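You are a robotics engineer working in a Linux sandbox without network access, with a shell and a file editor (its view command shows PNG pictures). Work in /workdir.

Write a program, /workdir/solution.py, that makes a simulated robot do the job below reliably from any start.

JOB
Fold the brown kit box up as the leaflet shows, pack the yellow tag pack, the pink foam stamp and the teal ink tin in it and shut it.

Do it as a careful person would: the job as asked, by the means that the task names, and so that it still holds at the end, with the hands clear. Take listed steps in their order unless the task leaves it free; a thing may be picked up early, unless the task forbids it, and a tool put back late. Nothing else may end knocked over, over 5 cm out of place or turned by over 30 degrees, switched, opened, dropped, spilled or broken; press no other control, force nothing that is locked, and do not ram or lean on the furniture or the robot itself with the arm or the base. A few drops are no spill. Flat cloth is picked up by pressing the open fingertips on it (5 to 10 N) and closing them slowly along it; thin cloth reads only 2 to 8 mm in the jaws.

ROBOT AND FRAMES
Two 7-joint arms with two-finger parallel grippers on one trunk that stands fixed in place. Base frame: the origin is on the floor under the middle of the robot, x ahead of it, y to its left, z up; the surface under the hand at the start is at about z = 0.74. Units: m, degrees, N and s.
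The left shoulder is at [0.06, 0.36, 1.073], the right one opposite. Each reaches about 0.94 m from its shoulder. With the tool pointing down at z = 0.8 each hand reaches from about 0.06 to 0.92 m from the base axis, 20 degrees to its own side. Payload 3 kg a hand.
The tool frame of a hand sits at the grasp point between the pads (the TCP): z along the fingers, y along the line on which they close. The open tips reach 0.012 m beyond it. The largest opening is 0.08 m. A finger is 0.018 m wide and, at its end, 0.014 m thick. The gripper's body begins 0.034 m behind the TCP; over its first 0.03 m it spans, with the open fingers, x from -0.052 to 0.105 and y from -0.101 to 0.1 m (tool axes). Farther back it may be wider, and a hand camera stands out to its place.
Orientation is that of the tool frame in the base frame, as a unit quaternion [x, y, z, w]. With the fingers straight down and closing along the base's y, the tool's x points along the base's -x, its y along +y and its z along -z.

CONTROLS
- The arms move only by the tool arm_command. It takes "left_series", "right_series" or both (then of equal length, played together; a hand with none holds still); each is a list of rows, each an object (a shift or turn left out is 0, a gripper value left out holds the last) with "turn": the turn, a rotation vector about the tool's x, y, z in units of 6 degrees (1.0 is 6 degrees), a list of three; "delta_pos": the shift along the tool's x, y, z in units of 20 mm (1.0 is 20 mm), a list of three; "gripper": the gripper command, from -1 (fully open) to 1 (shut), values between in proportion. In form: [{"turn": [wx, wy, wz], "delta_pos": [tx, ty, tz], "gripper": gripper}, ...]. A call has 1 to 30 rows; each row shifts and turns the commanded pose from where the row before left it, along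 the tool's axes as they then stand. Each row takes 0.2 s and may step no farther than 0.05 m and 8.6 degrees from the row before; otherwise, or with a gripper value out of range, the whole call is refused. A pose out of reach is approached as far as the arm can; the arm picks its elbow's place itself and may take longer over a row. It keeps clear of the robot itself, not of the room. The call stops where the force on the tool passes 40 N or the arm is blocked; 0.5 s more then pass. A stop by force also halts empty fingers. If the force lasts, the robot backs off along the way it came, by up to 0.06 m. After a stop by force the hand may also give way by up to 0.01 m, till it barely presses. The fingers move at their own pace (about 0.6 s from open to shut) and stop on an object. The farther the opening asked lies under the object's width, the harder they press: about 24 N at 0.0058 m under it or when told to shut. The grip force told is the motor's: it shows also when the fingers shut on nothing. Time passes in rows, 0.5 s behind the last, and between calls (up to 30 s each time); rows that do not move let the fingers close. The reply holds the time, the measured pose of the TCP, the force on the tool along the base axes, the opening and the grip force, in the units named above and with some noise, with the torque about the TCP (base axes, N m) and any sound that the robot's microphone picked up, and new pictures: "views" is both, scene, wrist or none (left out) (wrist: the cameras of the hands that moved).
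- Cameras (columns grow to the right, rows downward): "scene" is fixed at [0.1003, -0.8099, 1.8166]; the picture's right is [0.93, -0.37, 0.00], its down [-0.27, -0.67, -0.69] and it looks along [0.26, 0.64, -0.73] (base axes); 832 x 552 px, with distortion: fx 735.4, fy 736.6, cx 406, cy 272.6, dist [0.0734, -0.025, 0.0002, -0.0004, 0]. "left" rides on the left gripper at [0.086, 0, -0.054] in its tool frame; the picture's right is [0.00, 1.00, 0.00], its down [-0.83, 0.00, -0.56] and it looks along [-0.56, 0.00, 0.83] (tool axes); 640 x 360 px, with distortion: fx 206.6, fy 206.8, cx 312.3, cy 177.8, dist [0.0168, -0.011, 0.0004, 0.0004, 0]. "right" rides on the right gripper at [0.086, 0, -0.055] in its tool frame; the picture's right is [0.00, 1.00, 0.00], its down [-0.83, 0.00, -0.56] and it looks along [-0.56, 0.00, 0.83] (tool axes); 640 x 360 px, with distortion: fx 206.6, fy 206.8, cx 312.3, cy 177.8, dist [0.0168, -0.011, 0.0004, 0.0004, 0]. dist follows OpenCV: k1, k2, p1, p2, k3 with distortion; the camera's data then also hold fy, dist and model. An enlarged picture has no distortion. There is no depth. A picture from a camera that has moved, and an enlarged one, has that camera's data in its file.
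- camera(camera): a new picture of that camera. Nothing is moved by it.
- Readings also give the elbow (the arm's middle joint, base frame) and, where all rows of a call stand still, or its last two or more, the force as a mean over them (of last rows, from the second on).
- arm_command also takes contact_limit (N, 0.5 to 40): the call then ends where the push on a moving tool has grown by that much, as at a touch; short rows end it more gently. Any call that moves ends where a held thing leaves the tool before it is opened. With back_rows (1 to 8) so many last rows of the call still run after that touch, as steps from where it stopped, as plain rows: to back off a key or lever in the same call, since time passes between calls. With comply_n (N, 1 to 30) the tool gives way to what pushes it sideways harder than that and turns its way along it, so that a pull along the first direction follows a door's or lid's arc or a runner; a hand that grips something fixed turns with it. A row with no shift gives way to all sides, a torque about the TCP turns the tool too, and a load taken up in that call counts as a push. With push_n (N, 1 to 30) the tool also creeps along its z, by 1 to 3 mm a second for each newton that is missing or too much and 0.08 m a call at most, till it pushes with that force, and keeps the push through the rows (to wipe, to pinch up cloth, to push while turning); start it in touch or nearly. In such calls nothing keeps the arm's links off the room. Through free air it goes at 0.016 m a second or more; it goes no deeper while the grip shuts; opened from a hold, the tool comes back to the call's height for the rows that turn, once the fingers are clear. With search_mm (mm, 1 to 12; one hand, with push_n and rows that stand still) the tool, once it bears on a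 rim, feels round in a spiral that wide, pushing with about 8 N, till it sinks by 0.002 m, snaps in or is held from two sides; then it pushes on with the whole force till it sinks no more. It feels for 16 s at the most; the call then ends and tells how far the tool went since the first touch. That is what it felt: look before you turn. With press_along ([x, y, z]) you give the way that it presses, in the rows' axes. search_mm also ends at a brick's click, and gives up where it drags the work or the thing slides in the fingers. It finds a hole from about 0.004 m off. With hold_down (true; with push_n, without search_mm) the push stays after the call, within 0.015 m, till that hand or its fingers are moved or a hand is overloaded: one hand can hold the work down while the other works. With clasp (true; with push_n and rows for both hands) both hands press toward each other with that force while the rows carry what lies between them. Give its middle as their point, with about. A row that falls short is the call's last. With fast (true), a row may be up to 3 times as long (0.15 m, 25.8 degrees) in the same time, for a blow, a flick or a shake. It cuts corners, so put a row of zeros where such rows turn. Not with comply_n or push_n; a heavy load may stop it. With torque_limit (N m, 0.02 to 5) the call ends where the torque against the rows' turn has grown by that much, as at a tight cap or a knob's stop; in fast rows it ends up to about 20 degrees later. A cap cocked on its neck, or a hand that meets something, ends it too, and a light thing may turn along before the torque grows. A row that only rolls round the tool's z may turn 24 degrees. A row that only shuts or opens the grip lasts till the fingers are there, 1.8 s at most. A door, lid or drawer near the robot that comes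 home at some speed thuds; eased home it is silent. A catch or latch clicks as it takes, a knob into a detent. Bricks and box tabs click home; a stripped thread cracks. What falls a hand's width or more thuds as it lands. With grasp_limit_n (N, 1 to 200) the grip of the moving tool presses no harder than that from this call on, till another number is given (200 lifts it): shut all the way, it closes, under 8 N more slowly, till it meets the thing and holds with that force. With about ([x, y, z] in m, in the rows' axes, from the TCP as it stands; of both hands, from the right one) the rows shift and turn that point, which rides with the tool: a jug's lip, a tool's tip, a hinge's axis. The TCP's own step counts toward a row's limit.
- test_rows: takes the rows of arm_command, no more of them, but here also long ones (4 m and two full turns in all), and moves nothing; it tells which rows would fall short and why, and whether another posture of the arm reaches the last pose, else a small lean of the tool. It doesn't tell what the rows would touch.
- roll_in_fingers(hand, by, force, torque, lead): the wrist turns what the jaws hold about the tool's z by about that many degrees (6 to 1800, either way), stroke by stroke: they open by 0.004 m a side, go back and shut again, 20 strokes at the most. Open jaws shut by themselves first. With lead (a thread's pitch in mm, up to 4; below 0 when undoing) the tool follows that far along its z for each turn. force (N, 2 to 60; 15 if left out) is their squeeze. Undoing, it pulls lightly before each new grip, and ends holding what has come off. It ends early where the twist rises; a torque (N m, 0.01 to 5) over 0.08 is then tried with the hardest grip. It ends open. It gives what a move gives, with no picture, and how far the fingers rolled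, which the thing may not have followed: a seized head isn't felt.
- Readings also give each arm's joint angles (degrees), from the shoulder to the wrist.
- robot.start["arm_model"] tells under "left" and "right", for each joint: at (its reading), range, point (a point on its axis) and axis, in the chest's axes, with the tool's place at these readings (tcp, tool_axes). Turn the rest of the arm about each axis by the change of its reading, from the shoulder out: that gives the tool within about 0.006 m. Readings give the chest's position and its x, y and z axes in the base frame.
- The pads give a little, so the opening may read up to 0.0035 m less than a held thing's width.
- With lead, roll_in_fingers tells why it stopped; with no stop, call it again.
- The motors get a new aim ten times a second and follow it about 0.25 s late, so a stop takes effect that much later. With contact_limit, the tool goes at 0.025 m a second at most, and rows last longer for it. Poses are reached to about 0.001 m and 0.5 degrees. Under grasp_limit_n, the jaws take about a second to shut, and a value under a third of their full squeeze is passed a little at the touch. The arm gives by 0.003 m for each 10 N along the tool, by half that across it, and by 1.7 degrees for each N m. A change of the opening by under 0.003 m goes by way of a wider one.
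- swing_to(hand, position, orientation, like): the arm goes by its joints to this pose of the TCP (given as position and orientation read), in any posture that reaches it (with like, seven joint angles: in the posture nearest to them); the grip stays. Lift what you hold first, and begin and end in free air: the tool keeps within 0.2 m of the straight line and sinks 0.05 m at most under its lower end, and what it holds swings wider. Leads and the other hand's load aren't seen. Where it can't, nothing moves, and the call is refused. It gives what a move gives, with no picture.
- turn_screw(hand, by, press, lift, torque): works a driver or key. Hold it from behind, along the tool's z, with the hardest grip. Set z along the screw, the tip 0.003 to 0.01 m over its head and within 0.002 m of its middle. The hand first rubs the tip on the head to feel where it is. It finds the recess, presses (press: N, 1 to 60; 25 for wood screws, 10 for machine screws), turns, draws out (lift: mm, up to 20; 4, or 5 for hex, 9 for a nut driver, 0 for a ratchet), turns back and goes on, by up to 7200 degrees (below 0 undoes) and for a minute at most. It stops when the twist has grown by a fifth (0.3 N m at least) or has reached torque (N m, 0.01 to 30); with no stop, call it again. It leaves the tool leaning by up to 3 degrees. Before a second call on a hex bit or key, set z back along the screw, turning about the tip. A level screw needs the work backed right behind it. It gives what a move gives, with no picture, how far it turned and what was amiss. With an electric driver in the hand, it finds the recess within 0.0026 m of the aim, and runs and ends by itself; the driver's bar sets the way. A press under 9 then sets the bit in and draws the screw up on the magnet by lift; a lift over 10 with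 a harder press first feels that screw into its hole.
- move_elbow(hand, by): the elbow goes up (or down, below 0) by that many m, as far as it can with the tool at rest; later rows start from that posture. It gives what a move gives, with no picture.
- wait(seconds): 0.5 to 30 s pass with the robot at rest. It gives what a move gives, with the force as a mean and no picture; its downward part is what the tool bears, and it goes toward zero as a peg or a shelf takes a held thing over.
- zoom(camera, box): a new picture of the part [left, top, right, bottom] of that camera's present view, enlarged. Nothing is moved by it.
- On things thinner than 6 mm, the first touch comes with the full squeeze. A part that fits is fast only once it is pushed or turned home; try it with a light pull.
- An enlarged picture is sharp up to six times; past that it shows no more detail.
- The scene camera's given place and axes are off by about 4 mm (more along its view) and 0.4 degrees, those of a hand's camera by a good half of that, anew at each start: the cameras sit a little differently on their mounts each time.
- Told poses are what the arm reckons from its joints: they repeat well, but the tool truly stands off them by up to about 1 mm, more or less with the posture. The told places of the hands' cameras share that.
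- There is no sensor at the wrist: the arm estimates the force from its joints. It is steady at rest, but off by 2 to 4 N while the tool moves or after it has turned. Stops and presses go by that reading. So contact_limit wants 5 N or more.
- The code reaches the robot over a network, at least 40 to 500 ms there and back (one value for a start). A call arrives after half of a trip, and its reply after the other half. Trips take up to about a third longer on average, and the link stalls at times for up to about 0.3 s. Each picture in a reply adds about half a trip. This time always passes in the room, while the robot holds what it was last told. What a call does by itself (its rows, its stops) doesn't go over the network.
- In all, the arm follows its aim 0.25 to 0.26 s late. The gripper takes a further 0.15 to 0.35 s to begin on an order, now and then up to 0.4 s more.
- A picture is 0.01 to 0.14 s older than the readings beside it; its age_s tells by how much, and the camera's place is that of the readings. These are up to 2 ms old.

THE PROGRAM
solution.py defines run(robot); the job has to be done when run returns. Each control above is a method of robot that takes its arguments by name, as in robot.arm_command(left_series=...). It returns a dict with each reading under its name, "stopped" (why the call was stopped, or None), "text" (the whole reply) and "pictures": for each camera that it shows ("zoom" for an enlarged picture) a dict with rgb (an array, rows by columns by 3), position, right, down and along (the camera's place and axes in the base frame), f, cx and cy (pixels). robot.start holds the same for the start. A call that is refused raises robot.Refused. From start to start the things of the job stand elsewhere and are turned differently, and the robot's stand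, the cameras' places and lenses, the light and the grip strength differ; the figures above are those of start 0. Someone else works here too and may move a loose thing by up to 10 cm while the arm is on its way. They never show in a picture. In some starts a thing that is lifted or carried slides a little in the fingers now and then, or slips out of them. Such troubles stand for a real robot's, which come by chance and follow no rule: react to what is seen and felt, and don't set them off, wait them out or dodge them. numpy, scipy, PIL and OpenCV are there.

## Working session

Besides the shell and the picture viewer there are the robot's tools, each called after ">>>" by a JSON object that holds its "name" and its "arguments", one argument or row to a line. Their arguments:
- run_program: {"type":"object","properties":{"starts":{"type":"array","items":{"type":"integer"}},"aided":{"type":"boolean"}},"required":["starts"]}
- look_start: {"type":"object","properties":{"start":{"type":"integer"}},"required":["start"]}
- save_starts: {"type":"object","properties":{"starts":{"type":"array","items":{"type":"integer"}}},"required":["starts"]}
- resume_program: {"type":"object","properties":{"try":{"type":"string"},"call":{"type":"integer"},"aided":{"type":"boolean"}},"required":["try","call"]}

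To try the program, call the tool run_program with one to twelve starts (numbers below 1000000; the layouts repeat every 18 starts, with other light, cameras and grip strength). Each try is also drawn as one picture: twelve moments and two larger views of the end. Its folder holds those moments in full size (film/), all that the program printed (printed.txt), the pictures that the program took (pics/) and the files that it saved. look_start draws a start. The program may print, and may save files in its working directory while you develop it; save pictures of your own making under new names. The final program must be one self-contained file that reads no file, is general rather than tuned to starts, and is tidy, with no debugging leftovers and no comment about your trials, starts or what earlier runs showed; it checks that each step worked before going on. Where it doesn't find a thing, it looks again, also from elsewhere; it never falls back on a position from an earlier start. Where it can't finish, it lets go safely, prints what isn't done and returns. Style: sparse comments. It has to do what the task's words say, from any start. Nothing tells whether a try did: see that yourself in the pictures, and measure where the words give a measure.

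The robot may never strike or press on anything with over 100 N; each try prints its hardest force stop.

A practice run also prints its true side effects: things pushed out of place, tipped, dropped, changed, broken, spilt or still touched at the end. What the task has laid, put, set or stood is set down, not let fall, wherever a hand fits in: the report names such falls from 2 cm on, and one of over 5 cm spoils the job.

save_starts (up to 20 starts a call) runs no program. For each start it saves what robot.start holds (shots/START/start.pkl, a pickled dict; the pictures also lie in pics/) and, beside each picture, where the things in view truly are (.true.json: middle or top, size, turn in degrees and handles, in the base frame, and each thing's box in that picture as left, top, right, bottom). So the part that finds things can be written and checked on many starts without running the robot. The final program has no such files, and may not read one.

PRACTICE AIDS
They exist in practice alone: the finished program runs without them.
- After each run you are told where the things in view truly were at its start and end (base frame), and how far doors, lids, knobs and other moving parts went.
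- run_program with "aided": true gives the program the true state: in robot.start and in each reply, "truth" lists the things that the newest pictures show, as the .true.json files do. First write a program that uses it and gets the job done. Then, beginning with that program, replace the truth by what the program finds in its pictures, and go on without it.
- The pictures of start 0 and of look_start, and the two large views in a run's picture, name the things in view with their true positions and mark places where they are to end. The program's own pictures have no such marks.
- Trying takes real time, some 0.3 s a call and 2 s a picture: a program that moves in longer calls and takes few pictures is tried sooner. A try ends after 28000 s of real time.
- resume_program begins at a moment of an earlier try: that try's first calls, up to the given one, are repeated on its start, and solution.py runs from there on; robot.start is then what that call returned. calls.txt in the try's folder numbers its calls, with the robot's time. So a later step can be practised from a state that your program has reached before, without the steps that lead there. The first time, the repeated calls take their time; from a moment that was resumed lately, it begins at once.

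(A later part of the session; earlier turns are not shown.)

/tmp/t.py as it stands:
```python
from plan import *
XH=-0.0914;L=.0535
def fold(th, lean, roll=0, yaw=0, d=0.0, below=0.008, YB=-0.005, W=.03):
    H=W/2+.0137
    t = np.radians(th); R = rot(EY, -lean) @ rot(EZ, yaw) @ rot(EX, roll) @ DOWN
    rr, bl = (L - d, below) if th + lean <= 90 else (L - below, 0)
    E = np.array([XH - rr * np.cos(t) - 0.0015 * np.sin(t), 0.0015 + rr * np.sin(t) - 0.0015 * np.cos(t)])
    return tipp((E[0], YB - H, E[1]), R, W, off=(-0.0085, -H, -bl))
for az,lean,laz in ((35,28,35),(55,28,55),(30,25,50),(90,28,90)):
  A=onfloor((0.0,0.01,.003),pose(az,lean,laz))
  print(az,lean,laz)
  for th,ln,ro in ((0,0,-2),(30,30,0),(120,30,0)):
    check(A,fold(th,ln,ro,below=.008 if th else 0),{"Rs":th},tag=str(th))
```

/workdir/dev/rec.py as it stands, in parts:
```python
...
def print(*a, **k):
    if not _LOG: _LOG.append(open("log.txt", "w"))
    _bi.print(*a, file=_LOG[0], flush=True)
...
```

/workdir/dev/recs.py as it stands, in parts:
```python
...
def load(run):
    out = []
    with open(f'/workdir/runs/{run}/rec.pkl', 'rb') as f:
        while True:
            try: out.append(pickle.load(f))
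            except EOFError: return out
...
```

```bash
cd /workdir/dev; cat d_pack.py e_job.py aid.py eyes_true.py rec.py recs.py
```

```text
# ---------------------------------------------------------------- packing

Item = namedtuple("Item", "half height round slot")
ITEMS = {"yellow tag pack": Item((0.024, 0.0425), 0.018, False, (0.034, -0.003)),
         "pink foam stamp": Item((0.0225, 0.0225), 0.020, False, (-0.034, -0.032)),
         "teal ink tin": Item((0.024, 0.024), 0.021, True, (-0.034, 0.026))}
Prism = namedtuple("Prism", "centre yaw half top corner")


def grid(xs, ys, z):
    return [(x, y, z) for x in xs for y in ys]


def underside(width):
    """Points on the hand's lower faces, in tool axes from the middle of its tips."""
    points = grid((-.02, .02), np.linspace(-.101, .101, 11), -.046) + grid((-.052, -.036), (-.016, .016), -.050)
    points += grid((.085, .1, .113), (-.022, .022), -.058)
    for side in (1, -1):
        for out, z in ((0, 0), (FINGER, 0), (FINGER, -.018), (.02, -.033)):
            points += grid((-HALF_FINGER, 0, HALF_FINGER), (side * (width / 2 + out),), z)
    return np.array(points)


def clearance(points, prism):
    q = np.abs((points - prism.centre) @ rot(EZ, prism.yaw))[:, :2] - np.array(prism.half) + prism.corner
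    flat = np.linalg.norm(np.maximum(q, 0), axis=1) + np.minimum(q.max(1), 0) - prism.corner
    rise = points[:, 2] - prism.top
    return (np.hypot(np.maximum(flat, 0), np.maximum(rise, 0)) + np.minimum(np.maximum(flat, rise), 0)).min()


class Packer:
    def __init__(self, rig, eyes):
        self.rig, self.eyes, self.go = rig, eyes, rig.go

    def prism(self, name):
        centre, yaw = self.eyes.items[name]
        item, rig = ITEMS[name], self.rig
        return Prism(rig.axes.T @ (centre - rig.origin), yaw - heading(rig.axes), item.half, item.height, item.half[0] * item.round)

    def plan_grasp(self, name, tray):
        """The grasp that leaves most room to the other items, the box, the leaflet and the room's wall."""
        rig, target = self.rig, self.prism(name)
        solids = [self.prism(other) for other in self.eyes.items if other != name]
        home, axes = self.eyes.home
        solids.append(Prism(rig.axes.T @ (home + axes @ (0.27, -0.02, 0) - rig.origin), heading(rig.axes.T @ axes), (0.09, 0.22), 0.3, 0))
        if tray:
            solids.append(Prism(np.zeros(3), 0, (0.094, 0.084), 0.057, 0))
        wall = max(0.53, self.eyes.items[name][0][1] + 0.11)
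        step = 10 if ITEMS[name].round else 90 if target.half[0] == target.half[1] else 180
        options = []
        for azimuth in (target.yaw + 120 + np.arange(0, 360, step)) % 360 - 30:
            for tilt in (0, 4, -4, 8, -8):
                for play in (0.009, 0.005):
                    pose = touch(target.centre + (0, 0, 0.006), facing(azimuth) @ rot(EX, tilt), 2 * (target.half[0] + play))
                    points = underside(pose.width) @ pose.R.T + pose.tip
                    room = min(wall - (points @ rig.axes[1] + rig.origin[1]).max(), *(clearance(points, solid) for solid in solids))
                    if -15 <= azimuth <= 215:
                        options.append((min(room, 0.006) + 0.5 * play - 3e-4 * abs(tilt) - 1e-5 * abs(azimuth - 100), room, pose))
        return max(options, key=lambda option: option[0])[1:]

    def pick(self, name, tray):
        rig = self.rig
        for _ in range(4):
            before = self.eyes.items[name][0]
            room, grasp = self.plan_grasp(name, tray)
            self.go(left=above(grasp, 0.1))
            rig.settle("left")
            self.eyes.find_items(["left"])
            print("pick", name, "room", round(room * 1000), "az", round(heading(grasp.R)), "moved", round(1000 * np.linalg.norm(self.eyes.items[name][0] - before)))  #D
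            if np.linalg.norm(self.eyes.items[name][0] - before) < 0.008:
                break
        room, grasp = self.plan_grasp(name, tray)
        self.go(left=above(grasp, 0.025))
        self.eyes.find_items(["left"])  #D
        self.go(left=grasp, step=0.008)
        self.go(left=moved(grasp, width=0.0), hold=3)
        self.go(left=moved(grasp, dz=0.07, width=0.0), step=0.02)
        if rig.width("left") < 0.04:
            raise Hitch(f"the {name} is not in the fingers")

    def put(self, name, x, y, z):
        place = touch((x, y, z), facing(90))
        self.go(left=touch((x, y, 0.076), place.R), step=0.03)
        self.eyes.find_items(["left"])  #D
        print("over", self.rig.width("left"), held(self.rig, name))  #D
        self.go(left=above(place, 0.008), step=0.015)
        self.go(left=place, step=0.004)
        print("low", self.rig.force("left").round(), held(self.rig, name))  #D
        self.go(left=moved(place, width=2 * ITEMS[name].half[0] + 0.007), hold=3)
        self.go(left=above(place, 0.08), step=0.02)

    def in_the_way(self, name):
        """Whether the item lies where the blank will be pushed."""
        item = self.prism(name)
        edge = np.array(grid(np.linspace(-0.18, 0.092, 40), (0.16, 0.18, 0.199), 0))
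        return clearance(edge, item) < 0.005

    def park(self, name):
        start = self.prism(name).centre
        others = [self.prism(other) for other in self.eyes.items if other != name]
        shape = np.r_[underside(0.064) @ facing(90).T, grid((-.024, .024), (-.043, 0, .043), 0)]
        spots = np.array(grid(np.arange(-0.13, 0.11, 0.02), np.arange(0.27, 0.38, 0.02), 0))
        x, y, _ = max(spots, key=lambda spot: min(0.02, *(clearance(shape + spot, o) for o in others)) - 0.02 * np.linalg.norm(spot - start))
        self.pick(name, False)
        self.put(name, x, y, 0.006)

    def packed(self, name):
        return np.linalg.norm(self.prism(name).centre[:2] - ITEMS[name].slot) < 0.012

    def pack(self, name):
        self.pick(name, True)
        self.put(name, *ITEMS[name].slot, 0.0105)


# ---------------------------------------------------------------- the job

class Job:
    def __init__(self, robot):
        self.rig = Rig(robot)
        self.eyes = Eyes(self.rig)
        self.fold, self.packer = Folder(self.rig, self.eyes), Packer(self.rig, self.eyes)

    def stand_back(self, left, right):
        """Lift the hands straight up, take them to their viewing poses and set the elbows."""
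        rig, views = self.rig, {"left": left, "right": right}
        rig.go(**{hand: above(rig.aimed(hand), max(0, 0.085 - rig.aimed(hand).tip[2])) for hand in HANDS})
        rig.go(hold=1, **views)
        for hand in HANDS:
            rig.settle(hand, clear=True)

    def survey(self, right_y=-0.2):
        x = np.clip(0.53 - self.rig.origin[0], -0.01, 0.07)
        self.stand_back(touch((x, 0.11, 0.16), outward("left", 3), OPEN), touch((x, right_y, 0.16), outward("right", 3), OPEN))
        self.eyes.locate(HANDS)

    def step(self, name, act, done, look=None, tries=3):
        for _ in range(tries):
            if done():
                return
            stage(self.rig, name)  #D
            try:
                act()
            except Hitch as hitch:
                print(f"{name}: {hitch}")
                for hand in HANDS:
                    if self.rig.width(hand) < 0.02:
                        self.rig.release(hand, 0.03)
            stage(self.rig, name + ">", **AFTER.get(name, {}))  #D
            (look or self.survey)()
            log(self.rig, "== " + name, None)  #D
        if not done():
            raise Hitch(name)

    def move_box(self, hand, side, x, y, yaw, near=0.008):
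        """Each group of steps has a place where the arms reach well and keep clear of each other."""
        rig, origin = self.rig, np.array([x, y, BOARD_Z])
        self.step("carry", lambda: self.fold.carry(hand, side, origin, yaw),
                  lambda: np.linalg.norm(rig.origin - origin) < near and abs(heading(rig.axes) - yaw) < 4)

    def line(self, offset, y):
        """Where a line along the board, this far beyond the blank's first place, has this y."""
        (x0, y0, _), (s, c) = self.eyes.home[0], sincos(heading(self.eyes.home[1]))
        return x0 + (offset - (y - y0) * s) / c

    def handy_x(self, y, most):
        farthest = min(self.line(most, y + dy) for dy in (-0.2, 0.13))
        return max(min(0.56, farthest), *(self.line(-0.08, y + dy) for dy in (-0.08, 0.08)))

    def run(self):
        rig, eyes, fold, packer = self.rig, self.eyes, self.fold, self.packer

        def folded(least, *hinges):
            return lambda: all(eyes.angle[hinge] > least for hinge in hinges)

        def overview():
            self.stand_back(touch((0, 0.2, 0.2), facing(180, 15), OPEN), touch((0, -0.15, 0.2), facing(180, 15), OPEN))
            eyes.locate(HANDS)
            eyes.find_items(HANDS)

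        def over_items():
            self.stand_back(touch((-0.01, 0.19, 0.2), outward("left", 3), OPEN), touch((-0.01, -0.3, 0.2), outward("right", 3), OPEN))
            eyes.locate(HANDS)
            eyes.find_items(["left"])

        def offset():
            return eyes.home[1].T @ (rig.origin - eyes.home[0])
        eyes.find_blank()
        overview()
        for name in ITEMS:
            self.step("park", lambda: packer.park(name), lambda: not packer.in_the_way(name), overview)
        self.step("shove", lambda: fold.shove(offset()[0] + 0.08), lambda: offset()[0] < -0.072)
        self.step("far side", fold.far_side, folded(70, "far side"))
        self.step("near side", fold.near_side, folded(70, "near side"))
        home_y, home_yaw = eyes.home[0][1], heading(eyes.home[1])
        y = min(home_y, -0.04)
        self.move_box("right", 1, self.handy_x(y, -0.045), y, max(home_yaw, 0))
        self.step("front ears", fold.front_ears, folded(70, "far front ear", "near front ear"))
        self.step("front wall", fold.front_wall, folded(80, "front wall"))
        self.step("back ears", fold.back_ears, folded(75, "far back ear", "near back ear"))
        y = min(home_y + 0.1, 0.06)
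        self.move_box("left", 1, self.line(-0.083, y - 0.2), y, min(home_yaw, 0))
        self.step("far wing", fold.far_wing, folded(40, "far wing"))
        self.step("near wing", fold.near_wing, folded(40, "near wing"))
        self.move_box("left", -1, self.handy_x(y, -0.015), y, 0, 0.025)
        self.step("flap1", fold.start_flap, folded(25, "flap"))
        self.step("flap2", fold.crease_flap, folded(78, "flap"))
        y = max(home_y - 0.14, -0.075)
        self.move_box("left", -1, self.handy_x(y, -0.015), y, 3)
        self.step("back wall", fold.back_wall, folded(25, "back wall"), over_items)
        for name in ITEMS:
            self.step("pack", lambda: packer.pack(name), lambda: packer.packed(name), over_items, 5)
        self.step("shut", fold.shut, folded(85, "lid"), tries=1)


def run(robot):
    Job(robot).run()

# ---- development aids
np.set_printoptions(precision=4, suppress=True, linewidth=200)
SHORT = {"left side": "Ls", "right side": "Rs", "left front ear": "Lfe", "right front ear": "Rfe", "front wall": "Fw", "wall top": "Wt", "inner wall": "Iw",
         "left back ear": "Lbe", "right back ear": "Rbe", "back wall": "Bw", "lid": "Lid", "left lid wing": "Lw", "right lid wing": "Rw", "lid flap": "Fl"}
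MINE = {"far side": "Ls", "near side": "Rs", "far front ear": "Lfe", "near front ear": "Rfe", "front wall": "Fw", "wall top": "Wt", "inner wall": "Iw",
        "far back ear": "Lbe", "near back ear": "Rbe", "back wall": "Bw", "lid": "Lid", "far wing": "Lw", "near wing": "Rw", "flap": "Fl"}
AFTER = {"far side": dict(Ls=85), "near side": dict(Rs=85), "front ears": dict(Lfe=84, Rfe=84), "front wall": dict(Fw=90, Wt=90, Iw=90, Ls=90, Rs=90), "back ears": dict(Lbe=90, Rbe=90),
         "far wing": dict(Lw=54), "near wing": dict(Rw=54), "flap1": dict(Fl=42), "flap2": dict(Fl=90), "back wall": dict(Bw=41, Lid=10), "shut": dict(Bw=90, Lid=90, Lw=88, Rw=88, Fl=90)}
def is_fake(rig): return getattr(rig.robot, "fake", False) is True
def true_angles(T): return {v: T["brown kit box " + k]["now"] for k, v in SHORT.items() if "brown kit box " + k in T}
def angles(r):
    T = {t["name"]: t for t in (r.get("truth") or [])}; b = T.get("brown kit box")
    return " ".join(f"{k}={v:.0f}" for k, v in true_angles(T).items()) + (f" box={b['centre'][:2]} yaw={b['yaw']}" if b else "")
def stage(rig, name, **ang):
    _TAG[0] = name
    if is_fake(rig): rig.robot.tag = name; rig.robot.rig = rig; rig.robot.ang = {**getattr(rig.robot, "ang", {}), **ang}
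def log(rig, tag, names):
    if is_fake(rig): return
    T = rig.robot.T; A = true_angles(T); b = T.get("brown kit box"); o = [rig.robot.i, tag]
    if names is not None: o += [h[0] + str((rig.measured(h).tip * 1000).round().astype(int).tolist()).replace(" ", "") + "F" + str(rig.force(h).round().astype(int).tolist()).replace(" ", "") for h in HANDS]
    else: o.append("t=%.0f" % rig.reply["time"])
    o += [f"{k}={v:.0f}" for k, v in A.items() if (names is None and abs(v) > 2) or (names and k in names.split())]
    if b: o += ["d" + str((rig.axes.T @ (np.array(b["centre"]) - rig.origin) * 1000).round().astype(int).tolist()).replace(" ", ""), "%.0f" % ((b["yaw"] - heading(rig.axes)) % 360 - 180)]
    print(*o, "sw%d,%d" % (rig.swivel("left"), rig.swivel("right")))
def held(rig, name):
    if is_fake(rig) or name not in rig.robot.T: return ""
    p, R = rig.tcp("left"); t = rig.robot.T[name]
    return ((np.array(t["centre"]) - p - TIP * R[:, 2]) @ R * 1000).round(1), round((t["yaw"] - heading(R) + 45) % 90 - 45), t["tilt"]

class Eyes:
    def __init__(s, rig): s.rig = rig; s.items = {}; s.angle = {k: 0 for k in MINE}; s.home = None
    def shoot(s, cams):
        for c in cams: s.rig.call("camera", camera=c)
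    def find_blank(s): s.read(); s.home = (s.rig.origin.copy(), s.rig.axes.copy())
    def read(s):
        rig = s.rig
        if is_fake(rig):
            s.angle = {k: getattr(rig.robot, "ang", {}).get(v, 0) for k, v in MINE.items()}
            if s.home is not None: return
        else: s.angle = {k: true_angles(rig.robot.T).get(v, 0) for k, v in MINE.items()}
        b = rig.robot.T["brown kit box"]; rig.origin = np.array([*b["centre"][:2], BOARD_Z]); rig.axes = rot(EZ, b["yaw"] - 180)
    def locate(s, cams):
        if len(cams) == 2 and not is_fake(s.rig): s.rig.call("arm_command", left_series=[{"delta_pos": [0, 0, 0]}], right_series=[{"delta_pos": [0, 0, 0]}], views="both")
        else: s.shoot(cams)
        s.read()
    def find_items(s, cams):
        rig = s.rig
        if not (rig.reply.get("pictures") or {}).get("left"): s.shoot(cams)
        for k in ITEMS:
            if k in rig.robot.T and not (is_fake(rig) and k in s.items): s.items[k] = (np.array([*rig.robot.T[k]["centre"][:2], BOARD_Z]), rig.robot.T[k]["yaw"])
        if is_fake(rig) and getattr(rig.robot, "put", None) is not None:
            k = min(s.items, key=lambda k: np.linalg.norm(s.items[k][0][:2] - rig.robot.got[:2])); s.items[k] = (np.array([*rig.robot.put[:2], BOARD_Z]), heading(rig.axes)); rig.robot.put = None

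# ---- development harness: records every call; replays a recording up to the moment a resumed try begins
import pickle as _pk, builtins as _bi, os as _os, traceback as _tb
_LOG = []
def print(*a, **k):
    if not _LOG: _LOG.append(open("log.txt", "w"))
    _bi.print(*a, file=_LOG[0], flush=True)
def _pack(r):
    r = dict(r); r["pictures"] = {k: {**p, "rgb": cv2.imencode(".png", p["rgb"], [cv2.IMWRITE_PNG_COMPRESSION, 1])[1]} for k, p in (r.get("pictures") or {}).items()}; return r
def _unpack(r):
    r = dict(r); r["pictures"] = {k: {**p, "rgb": cv2.imdecode(p["rgb"], 1)} for k, p in (r.get("pictures") or {}).items()}; return r
def _load(path):
    out = []
    with open(path, "rb") as f:
        while True:
            try: out.append(_pk.load(f))
            except EOFError: return out
class _Proxy:
    fake = False
    def __init__(s, robot):
        s.robot = robot; s.Refused = robot.Refused; s.f = open("rec.pkl", "wb"); s.old = []; s.i = 0; s.start = robot.start; s.T = {}
        if robot.start["time"] > 0:
            old = _load(f"/workdir/runs/{_FROM}/rec.pkl")
            k = min(range(len(old)), key=lambda i: abs(old[i][2].get("time", -9) - robot.start["time"]))
            s.old = old[:k + 1]; s.start = _unpack(old[0][2]); _bi.print("replaying", k, "calls")
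        s.keep(("start", {}, s.old[0][2] if s.old else _pack(s.start), None))
    def keep(s, e):
        _pk.dump(e, s.f); s.f.flush()
        for t in e[2].get("truth") or []: s.T[t["name"]] = t
    def __getattr__(s, name):
        def call(**kw):
            s.i += 1
            if s.i < len(s.old):
                e = s.old[s.i]
                if e[0] != name: raise SystemError(f"replay: call {s.i} was {e[0]}, now {name}")
                s.keep(e)
                if "refused" in e[2]: raise s.Refused(e[2]["refused"])
                return _unpack(e[2])
            if s.i == len(s.old): print("---- live from call", s.i)
            try: r = getattr(s.robot, name)(**kw)
            except s.Refused as e:
                s.keep((name, kw, {"refused": str(e)}, _TAG[0])); raise
            s.keep((name, kw, _pack(r), _TAG[0])); return r
        return call
_TAG = [None]
_run = run
def run(robot):
    if getattr(robot, "fake", False) is True: return _run(robot)
    P = _Proxy(robot)
    try: _run(P)
    except Exception as e:
        print(_tb.format_exc()); _bi.print("FAILED", repr(e)[:200])
    _bi.print("END", _TAG[0], "call", P.i, angles({"truth": list(P.T.values())}))
import pickle, cv2, numpy as np
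from scipy.spatial.transform import Rotation as Rot
def load(run):
    out = []
    with open(f'/workdir/runs/{run}/rec.pkl', 'rb') as f:
        while True:
            try: out.append(pickle.load(f))
            except EOFError: return out
def unpack(r):
    r = dict(r); r["pictures"] = {k: {**p, "rgb": cv2.imdecode(p["rgb"], 1)} for k, p in (r.get("pictures") or {}).items()}; return r
def aims(E):
    """commanded poses after each call"""
    H = ('left', 'right'); P = {h: (np.array(E[0][2][h + '_position']), Rot.from_quat(E[0][2][h + '_orientation']).as_matrix()) for h in H}; out = []
    for name, kw, r, tag in E:
        if name == 'arm_command' and 'refused' not in r:
            for h in H:
                for row in kw.get(h + '_series') or []:
                    p, R = P[h]; P[h] = (p + R @ np.array(row.get('delta_pos', [0, 0, 0])) * .02, R @ Rot.from_rotvec(np.radians(np.array(row.get('turn', [0, 0, 0])) * 6)).as_matrix())
            if r['stopped'] or 'short by' in r['text']: P = {h: (np.array(r[h + '_position']), Rot.from_quat(r[h + '_orientation']).as_matrix()) for h in H}
        out.append(dict(P))
    return out
```

```bash
cd /workdir/dev; cat plan.py rect.py views.py t.py; ls ../runs | tail -30; ls ../shots/0 ../shots/0/pics; cat ../shots/0/pics/*right*.true.json | head -c 3000
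```

```text
"""offline checks in the box frame (z=0 board top)"""
import sys; sys.path.insert(0, '/workdir/dev')
from arm import *
from lib0 import rot, frame, unit, EX, EY, EZ, DOWN
def pose(az, lean=0, laz=None):
    laz = az if laz is None else laz
    R = frame(-EZ, [np.cos(np.radians(az)), np.sin(np.radians(az)), 0])
    return rot([-np.sin(np.radians(laz)), np.cos(np.radians(laz)), 0], lean) @ R
def tipp(p, R, w=0.0, off=(0, 0, 0)): return (np.array(p, float) - R @ (np.array(off) + [0, 0, T0]), R, w)
def onfloor(p, R, w=0.0):
    """middle of the tips over p, lowest corner at p[2]"""
    low = abs(R[2, 0]) * .0087 + abs(R[2, 1]) * (w / 2 + .0137)
    return tipp([p[0], p[1], p[2] + low], R, w)
ZM = 0.0015
def mirx(P): return [(-x, y) for x, y in P]
def rect(x0, x1, y0, y1): return [(x0, y0), (x1, y0), (x1, y1), (x0, y1)]
EAR = [(.095, .079), (.143, .079), (.143, .119), (.133, .139), (.095, .139)]
WING = [(.088, -.142), (.108, -.152), (.124, -.17), (.1327, -.192), (.1327, -.266), (.088, -.283)]
PANELS = {  # parent, point on hinge, axis, outline
    "base": (None, None, None, rect(-.0914, .0914, -.0815, .0818)),
    "Ls": ("base", (.0914, 0), -EY, rect(.0914, .145, -.079, .079)), "Rs": ("base", (-.0914, 0), EY, rect(-.145, -.0914, -.079, .079)),
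    "Lfe": ("Ls", (0, .078), EX, EAR), "Rfe": ("Rs", (0, .078), EX, mirx(EAR)),
    "Lbe": ("Ls", (0, -.078), -EX, [(x, -y) for x, y in EAR]), "Rbe": ("Rs", (0, -.078), -EX, [(-x, -y) for x, y in EAR]),
    "Fw": ("base", (0, .0818), EX, rect(-.0935, .0935, .0818, .1348)), "Wt": ("Fw", (0, .1348), EX, rect(-.089, .089, .1348, .1414)),
    "Iw": ("Wt", (0, .1414), EX, rect(-.089, .089, .1414, .1935)),
    "Bw": ("base", (0, -.0815), -EX, rect(-.0917, .0917, -.1346, -.0815)), "Lid": ("Bw", (0, -.1346), -EX, rect(-.088, .088, -.2875, -.1346)),
    "Lw": ("Lid", (.0874, 0), -EY, WING), "Rw": ("Lid", (-.0874, 0), EY, mirx(WING)),
    "Fl": ("Lid", (0, -.2875), -EX, [(-.088, -.2875), (.088, -.2875), (.07, -.335), (-.07, -.335)])}
def place(name, ang):
    par, h, ax, _ = PANELS[name]
    if par is None: return np.eye(3), np.zeros(3)
    R0, t0 = place(par, ang); R = rot(ax, ang.get(name, 0)); h = np.array([h[0], h[1], ZM])
    return R0 @ R, R0 @ (h - R @ h) + t0
def blank(ang):
    out = {}
    for k, (_, _, _, P) in PANELS.items():
        R, t = place(k, ang); out[k] = np.array([[x, y, z] for x, y in P for z in (0, .003)]) @ R.T + t
    return out
LAY = [(0.525, -.04, -3), (.665, .022, -3), (.574, .065, 2), (.598, -.098, 5), (.654, -.009, 10), (.548, .038, -6), (.727, 0, -5), (.689, .049, 3), (.581, -.086, 6)]
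def check(L, R, ang={}, shift=(0, 0), lays=LAY, skip=(), verbose=True, tag="", sw=(0, 0)):
    """L, R: (tcp, R, w) in the box frame"""
    H = {h: {k: V @ P[1].T + P[0] for k, V in hand_parts(P[2]).items()} for h, P in (("left", L), ("right", R)) if P is not None}
    o = tag
    if len(H) == 2: o += f" hh{nearest(H['left'], H['right'])[0]}"
    B = {k: v for k, v in blank(ang).items() if k not in skip and v[:, 2].max() > .004}
    leaf = {"leaf": np.array([[.165 - shift[0] + d + .51 * z, y - shift[1], z] for z in (0, .265) for y in (-.23, .19) for d in (0, .004)])}
    worst = (99, "", ""); wl = {h: (99,) for h in H}; qs = {h: [] for h in H}; err = 0
    for x, y, yaw in lays:
        Bm = rot(EZ, yaw); c = np.array([x, y, .746]) + Bm @ [shift[0], shift[1], 0]; A = {}
        for h, P in (("left", L), ("right", R)):
            if P is None: continue
            q, e = ik(h, c + Bm @ P[0], Bm @ P[1], swivel=0.27 * np.sin(np.radians(sw[h == "right"]))); err = max(err, e); qs[h].append(q)
            A[h] = {k: (V - c) @ Bm for k, V in parts(h, q, P[2]).items()}
            wl[h] = min(wl[h], nearest(A[h], leaf)[0])
        if len(A) == 2:
            arms = lambda d: {k: v for k, v in d.items() if k[0] == "l"}
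            worst = min(worst, nearest(arms(A["left"]), A["right"])[0], nearest(A["left"], arms(A["right"]))[0])
    if len(H) == 2: o += f" arm{worst}"
    for h in H:
        big = {k: v for k, v in H[h].items() if k[0] != "f"}
        Q = np.array(qs[h]); m = np.minimum(Q - LO, HI - Q).min(0)
        o += f" | {h[0]} floor {min(v[:, 2].min() for v in big.values()) * 1000:.0f} box{nearest(big, B, .03)[0]} leaf{wl[h][:2]} J{m.argmin() + 1}:{m.min():.0f}"
    if err > 1e-3: o += f" IK {err:.3f}"
    if verbose: print(o.replace("'", "").replace(", , ", ""))
    return o
import json, numpy as np, cv2
from PIL import Image
def load(p):
    d=json.load(open(p+'.json')); d['rgb']=np.array(Image.open(p+'.png').convert('RGB')); return d
def project(c,P):
    q=np.asarray(P,float)-np.array(c['position'])
    z=q@np.array(c['along']); x=q@np.array(c['right'])/z; y=q@np.array(c['down'])/z
    if c.get('dist') is not None:
        k1,k2,p1,p2,k3=c['dist']; r2=x*x+y*y; s=1+k1*r2+k2*r2*r2+k3*r2**3
        x,y=x*s+2*p1*x*y+p2*(r2+2*x*x), y*s+p1*(r2+2*y*y)+2*p2*x*y
    return np.stack([c['f']*x+c['cx'], c.get('fy',c['f'])*y+c['cy']],-1)
if __name__=='__main__':
    a=np.radians(3); c=np.array([0.609,-0.034])
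    res=0.00035
    Ys=np.arange(-0.345,0.21,res); Xs=np.arange(-0.16,0.16,res)
    Y,X=np.meshgrid(Ys,Xs)
    P=np.stack([c[0]+np.cos(a)*X-np.sin(a)*Y,c[1]+np.sin(a)*X+np.cos(a)*Y,0*X+0.749],-1)
    out=np.zeros(X.shape+(3,),np.uint8)
    for k in (5,4,3,2):
        cam=load(f'/workdir/runs/003_start3/pics/00{k}_zoom'); uv=project(cam,P).astype(np.float32)
        im=cv2.remap(cam['rgb'],uv[...,0],uv[...,1],cv2.INTER_LINEAR)
        ok=(uv[...,0]>1)&(uv[...,0]<cam['rgb'].shape[1]-2)&(uv[...,1]>1)&(uv[...,1]<cam['rgb'].shape[0]-2)
        out[ok]=im[ok]
    m=(out[...,0].astype(int)-out[...,2]>12)&(out[...,0]>70)
    cs,_=cv2.findContours(m.astype(np.uint8),cv2.RETR_CCOMP,cv2.CHAIN_APPROX_NONE)
    for cc in cs:
        if cv2.contourArea(cc)>300:
            ap=cv2.approxPolyDP(cc,1.6,True)[:,0]
            print([(round(Xs[j]*1000,1),round(Ys[i]*1000,1)) for i,j in ap].__repr__().replace('np.float64',''))
    Image.fromarray(out).save('/tmp/s.png')
import sys; from recs import *
E = load(sys.argv[1]); S = [(i, e) for i, e in enumerate(E) if len(e[2].get('pictures') or {}) >= 2]
print([(i, e[3]) for i, e in S])
rows = []
for k in map(int, sys.argv[2:]):
    P = unpack(S[k][1][2])['pictures']; rows.append(np.hstack([P[c]['rgb'] for c in ('left', 'right')]))
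cv2.imwrite('/tmp/s.png', np.vstack(rows)[..., ::-1])
import pickle, numpy as np, cv2, sys
from rect import project; from fake import truth; from lib0 import rot, EZ
np.set_printoptions(precision=2, suppress=True, linewidth=200)
print([k for k in pickle.load(open('/workdir/shots/0/start.pkl','rb'))['pictures']['left']])
for n in range(18):
    S = pickle.load(open(f'/workdir/shots/{n}/start.pkl', 'rb')); T = truth(n); b = T['brown kit box']; B = rot(EZ, b['yaw'] - 180); c = np.array([*b['centre'][:2], .746]); o = f'{n}'
    for cam in ('right',):
        P = S['pictures'][cam]
        for name, pts in (('card', [(x, y, .003) for x in np.linspace(-.08, .08, 9) for y in np.linspace(-.27, .05, 20)]), ('board', [(x, y, 0) for x in (-.17, -.16, .155) for y in np.linspace(-.35, .15, 30)]),
                          ('table', [(x, y, -.006) for x in (-.195, -.205) for y in np.linspace(-.35, .15, 30)])):
            uv = project(P, np.array(pts) @ B.T + c).round().astype(int); ok = (uv[:, 0] > 0) & (uv[:, 0] < 639) & (uv[:, 1] > 0) & (uv[:, 1] < 240)
            if ok.sum() < 5: o += f' {name} -'; continue
            px = P['rgb'][uv[ok, 1], uv[ok, 0]].astype(float); m = np.median(px, 0)
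            o += f' {name} {m[1]:.0f} rb{np.log((m[0]+4)/(m[2]+4)):.2f} rg{np.log((m[0]+4)/(m[1]+4)):.2f}' + (f' sd{np.std(np.log((px[:,0]+4)/(px[:,2]+4))):.2f}' if name == 'board' else '')
    print(o, np.round(B.T @ (np.array(S['right_position']) - c), 2), np.round(B.T @ (np.array(S['left_position']) - c), 2))
038_start3
039_start3
040_start3
041_start3
042_start3
043_start3
044_start3
045_start3
046_start3
047_start3
048_start11
048_start16
048_start2
048_start3
049_start2
050_start11
050_start16
050_start2
050_start7
051_start0
051_start11
051_start14
051_start16
051_start2
051_start7
052_start0
052_start14
052_start16
052_start7
052_start8
../shots/0:
pics
start.pkl

../shots/0/pics:
000_left.json
000_left.png
000_left.true.json
000_right.json
000_right.png
000_right.true.json
000_scene.json
000_scene.png
000_scene.true.json
{"time_s": 0.0, "things": [{"name": "brown kit box", "centre": [0.525, -0.04, 0.747], "size": [0.183, 0.163, 0.003], "yaw": 177.0, "tilt": 0, "foot_top_z": [0.746, 0.749], "box": [193, -44, 362, 107]}, {"name": "yellow tag pack", "centre": [0.67, 0.307, 0.755], "size": [0.048, 0.085, 0.018], "yaw": -99.0, "tilt": 0, "foot_top_z": [0.746, 0.764], "box": [488, 108, 567, 170]}, {"name": "brown kit box inside", "top": [0.525, -0.041, 0.749], "size": [0.156, 0.126], "yaw": 177.0}, {"name": "pink foam stamp", "centre": [0.393, 0.192, 0.756], "size": [0.045, 0.045, 0.02], "yaw": 125.0, "tilt": 0, "foot_top_z": [0.746, 0.766]}, {"name": "teal ink tin", "centre": [0.519, 0.41, 0.755], "size": [0.048, 0.048, 0.021], "yaw": 104.0, "tilt": 12, "foot_top_z": [0.738, 0.771], "box": [629, 0, 662, 54]}, {"name": "leaflet", "centre": [0.785, -0.076, 0.879], "size": [0.42, 0.193, 0.265], "yaw": -93.0, "tilt": 0, "foot_top_z": [0.746, 1.011], "box": [18, 146, 445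, 377]}, {"name": "brown kit box left side", "centre": [0.643, -0.046, 0.747], "moves": "turns", "axis": [-0.06, -1.0, 0.0], "pivot": [0.617, -0.045, 0.747], "now": 0.0, "shut_open": [90.0, 0.0], "box": [222, 99, 340, 142]}, {"name": "brown kit box left front ear", "centre": [0.649, 0.061, 0.747], "handles": [[0.64, 0.084, 0.747]], "moves": "turns", "axis": [1.0, -0.06, 0.0], "pivot": [0.648, 0.032, 0.747], "now": -0.0, "shut_open": [90.0, 0.0], "box": [335, 108, 383, 143]}, {"name": "black work board", "centre": [0.614, -0.066, 0.743], "size": [0.92, 0.54, 0.006], "yaw": -93.0, "tilt": 0, "foot_top_z": [0.74, 0.746], "box": [-46, -5, 672, 237]}, {"name": "brown kit box front wall", "centre": [0.531, 0.068, 0.747], "moves": "turns", "axis": [1.0, -0.06, 0.0], "pivot": [0.53, 0.042, 0.747], "now": -0.0, "shut_open": [90.0, 0.0], "box": [342, -44, 417, 109]}, {"name": "brown kit box wall top", "centre": [0.533, 0.098, 0.747], "moves": "turns", "axis": [1.0, -0.06, 0.0], "pivot": [0.533, 0.095, 0.747], "now": -0.0, "shut_open": [90.0, 0.0], "box": [382, -44, 424, 106]}, {"name": "brown kit box left back ear", "centre": [0.637, -0.154, 0.747], "handles": [[0.625, -0.176, 0.747]], "moves": "turns", "axis": [-1.0, 0.06, 0.0], "pivot": [0.64, -0.124, 0.747], "now": 0.0, "shut_open": [90.0, 0.0], "box": [177, 99, 229, 136]}, {"name": "brown kit box inner wall", "centre": [0.535, 0.128, 0.747], "handles": [[0.536, 0.146, 0.747]], "moves": "turns", "axis": [1.0, -0.06, 0.0], "pivot": [0.533, 0.102, 0.747], "now": 0.0, "shut_open": [90.0, 0.0], "box": [386, -44, 479, 107]}, {"name": "brown kit box back wall", "centre": [0.519, -0.148, 0.747], "moves": "turns", "axis": [-1.0, 0.06, 0.0], "pivot": [0.521, -0.121, 0.747], "now": -0.0, "shut_open": [90.0, 0.0], "box": [139, -44, 220, 99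]}, {"name": "brown kit box right side", "centre": [0.407, -0.033, 0.747], "moves": "turns", "axis": [0.06, 1.0, 0.0], "pivot": [0.434, -0.035, 0.747], "now": 0.0, "shut_open": [90.0, 0.0]}, {"name": "brown kit box right front ear", "centre
```

```bash
cd /workdir/dev; python3 - <<'E'
from recs import *
E=load('052_start8')
for i,(n,kw,r,tag) in enumerate(E):
    if r.get('pictures'): print(i,n,tag,list(r['pictures']), round(r['time']))
E
```

```text
0 start None ['scene', 'right', 'left'] 0
4 arm_command None ['scene', 'right', 'left'] 7Traceback (most recent call last):
  File "<stdin>", line 4, in <module>
KeyError: 'time'
```

```bash
cd /workdir/dev; python3 - <<'E'
from recs import *
E=load('052_start8')
print([(i,tag,''.join(k[0] for k in r['pictures'])) for i,(n,kw,r,tag) in enumerate(E) if r.get('pictures')])
E
python3 views.py 052_start8 0 1 4
```

```text
[(0, None, 'srl'), (4, None, 'srl'), (6, 'park', 'l'), (8, 'park', 'l'), (13, 'park', 'l'), (20, 'park>', 'srl'), (29, 'shove>', 'srl'), (40, 'far side>', 'srl'), (49, 'near side>', 'srl'), (63, 'carry>', 'srl'), (83, 'front ears>', 'srl'), (111, 'front wall>', 'srl'), (129, 'back ears>', 'srl'), (141, 'carry>', 'srl'), (155, 'far wing>', 'srl'), (166, 'near wing>', 'srl'), (183, 'flap1>', 'srl'), (197, 'flap2>', 'srl'), (209, 'carry>', 'srl'), (226, 'back wall>', 'srl'), (228, 'pack', 'l'), (230, 'pack', 'l'), (235, 'pack', 'l'), (242, 'pack>', 'srl'), (244, 'pack', 'l'), (246, 'pack', 'l'), (251, 'pack', 'l'), (258, 'pack>', 'srl'), (260, 'pack', 'l'), (262, 'pack', 'l'), (270, 'pack>', 'srl'), (272, 'pack', 'l'), (274, 'pack', 'l'), (279, 'pack', 'l'), (286, 'pack>', 'srl'), (298, 'ramp', 'l'), (308, 'shut>', 'srl')]
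[(0, None), (4, None), (20, 'park>'), (29, 'shove>'), (40, 'far side>'), (49, 'near side>'), (63, 'carry>'), (83, 'front ears>'), (111, 'front wall>'), (129, 'back ears>'), (141, 'carry>'), (155, 'far wing>'), (166, 'near wing>'), (183, 'flap1>'), (197, 'flap2>'), (209, 'carry>'), (226, 'back wall>'), (242, 'pack>'), (258, 'pack>'), (270, 'pack>'), (286, 'pack>'), (308, 'shut>')]
```

View /tmp/s.png

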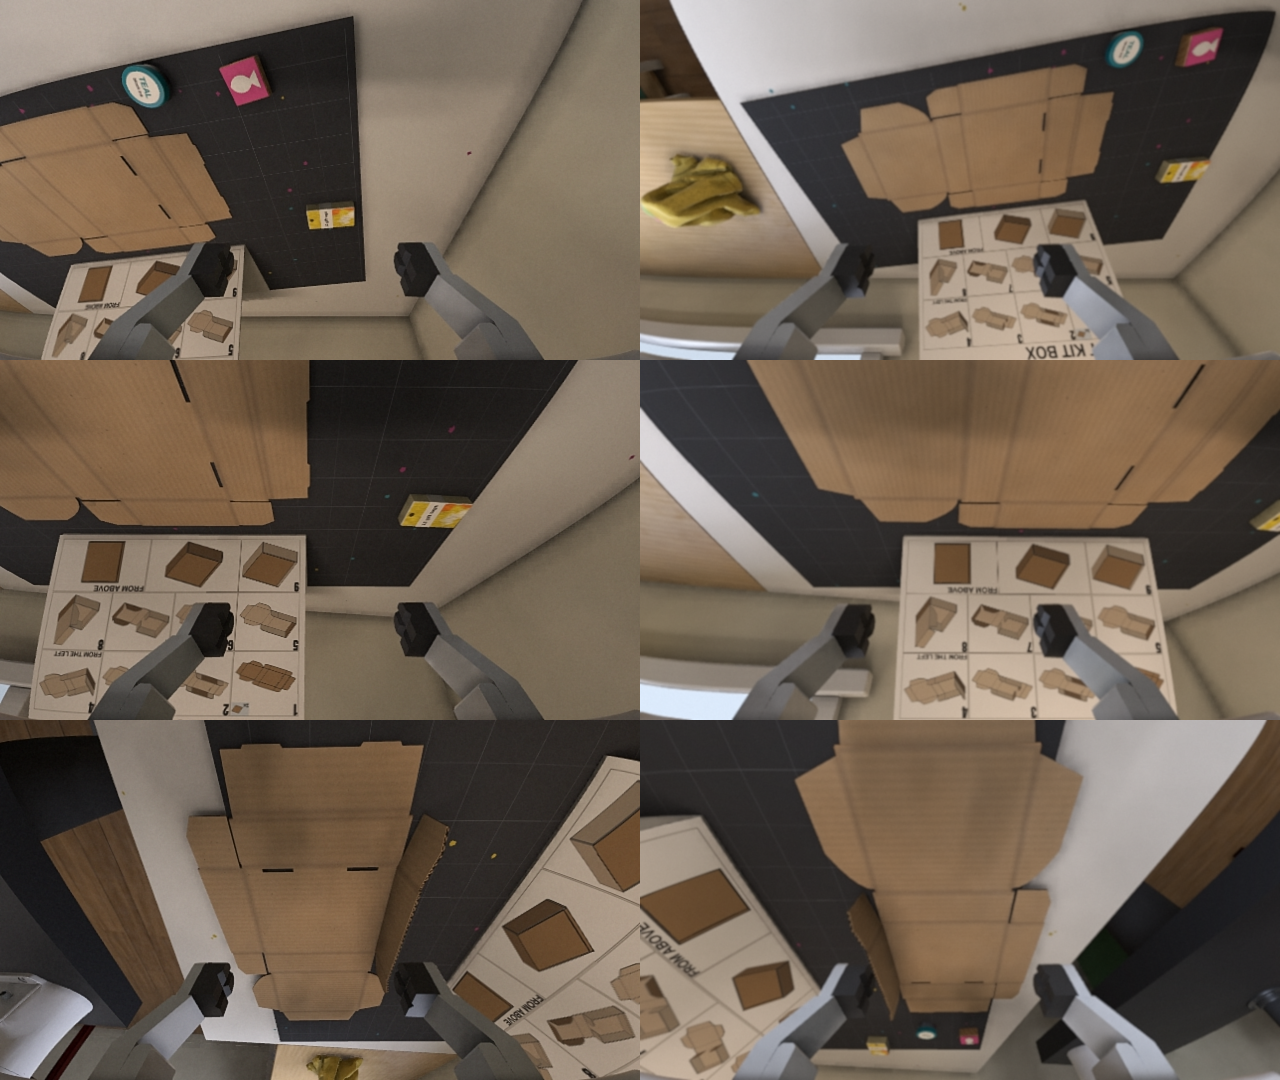

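```bash
cd /workdir/dev; python3 views.py 052_start8 7 8 9 12 >/dev/null; cp /tmp/s.png /tmp/s1.png; python3 views.py 052_start8 14 16 20 21 > /dev/null
```

```text
(no output)
```

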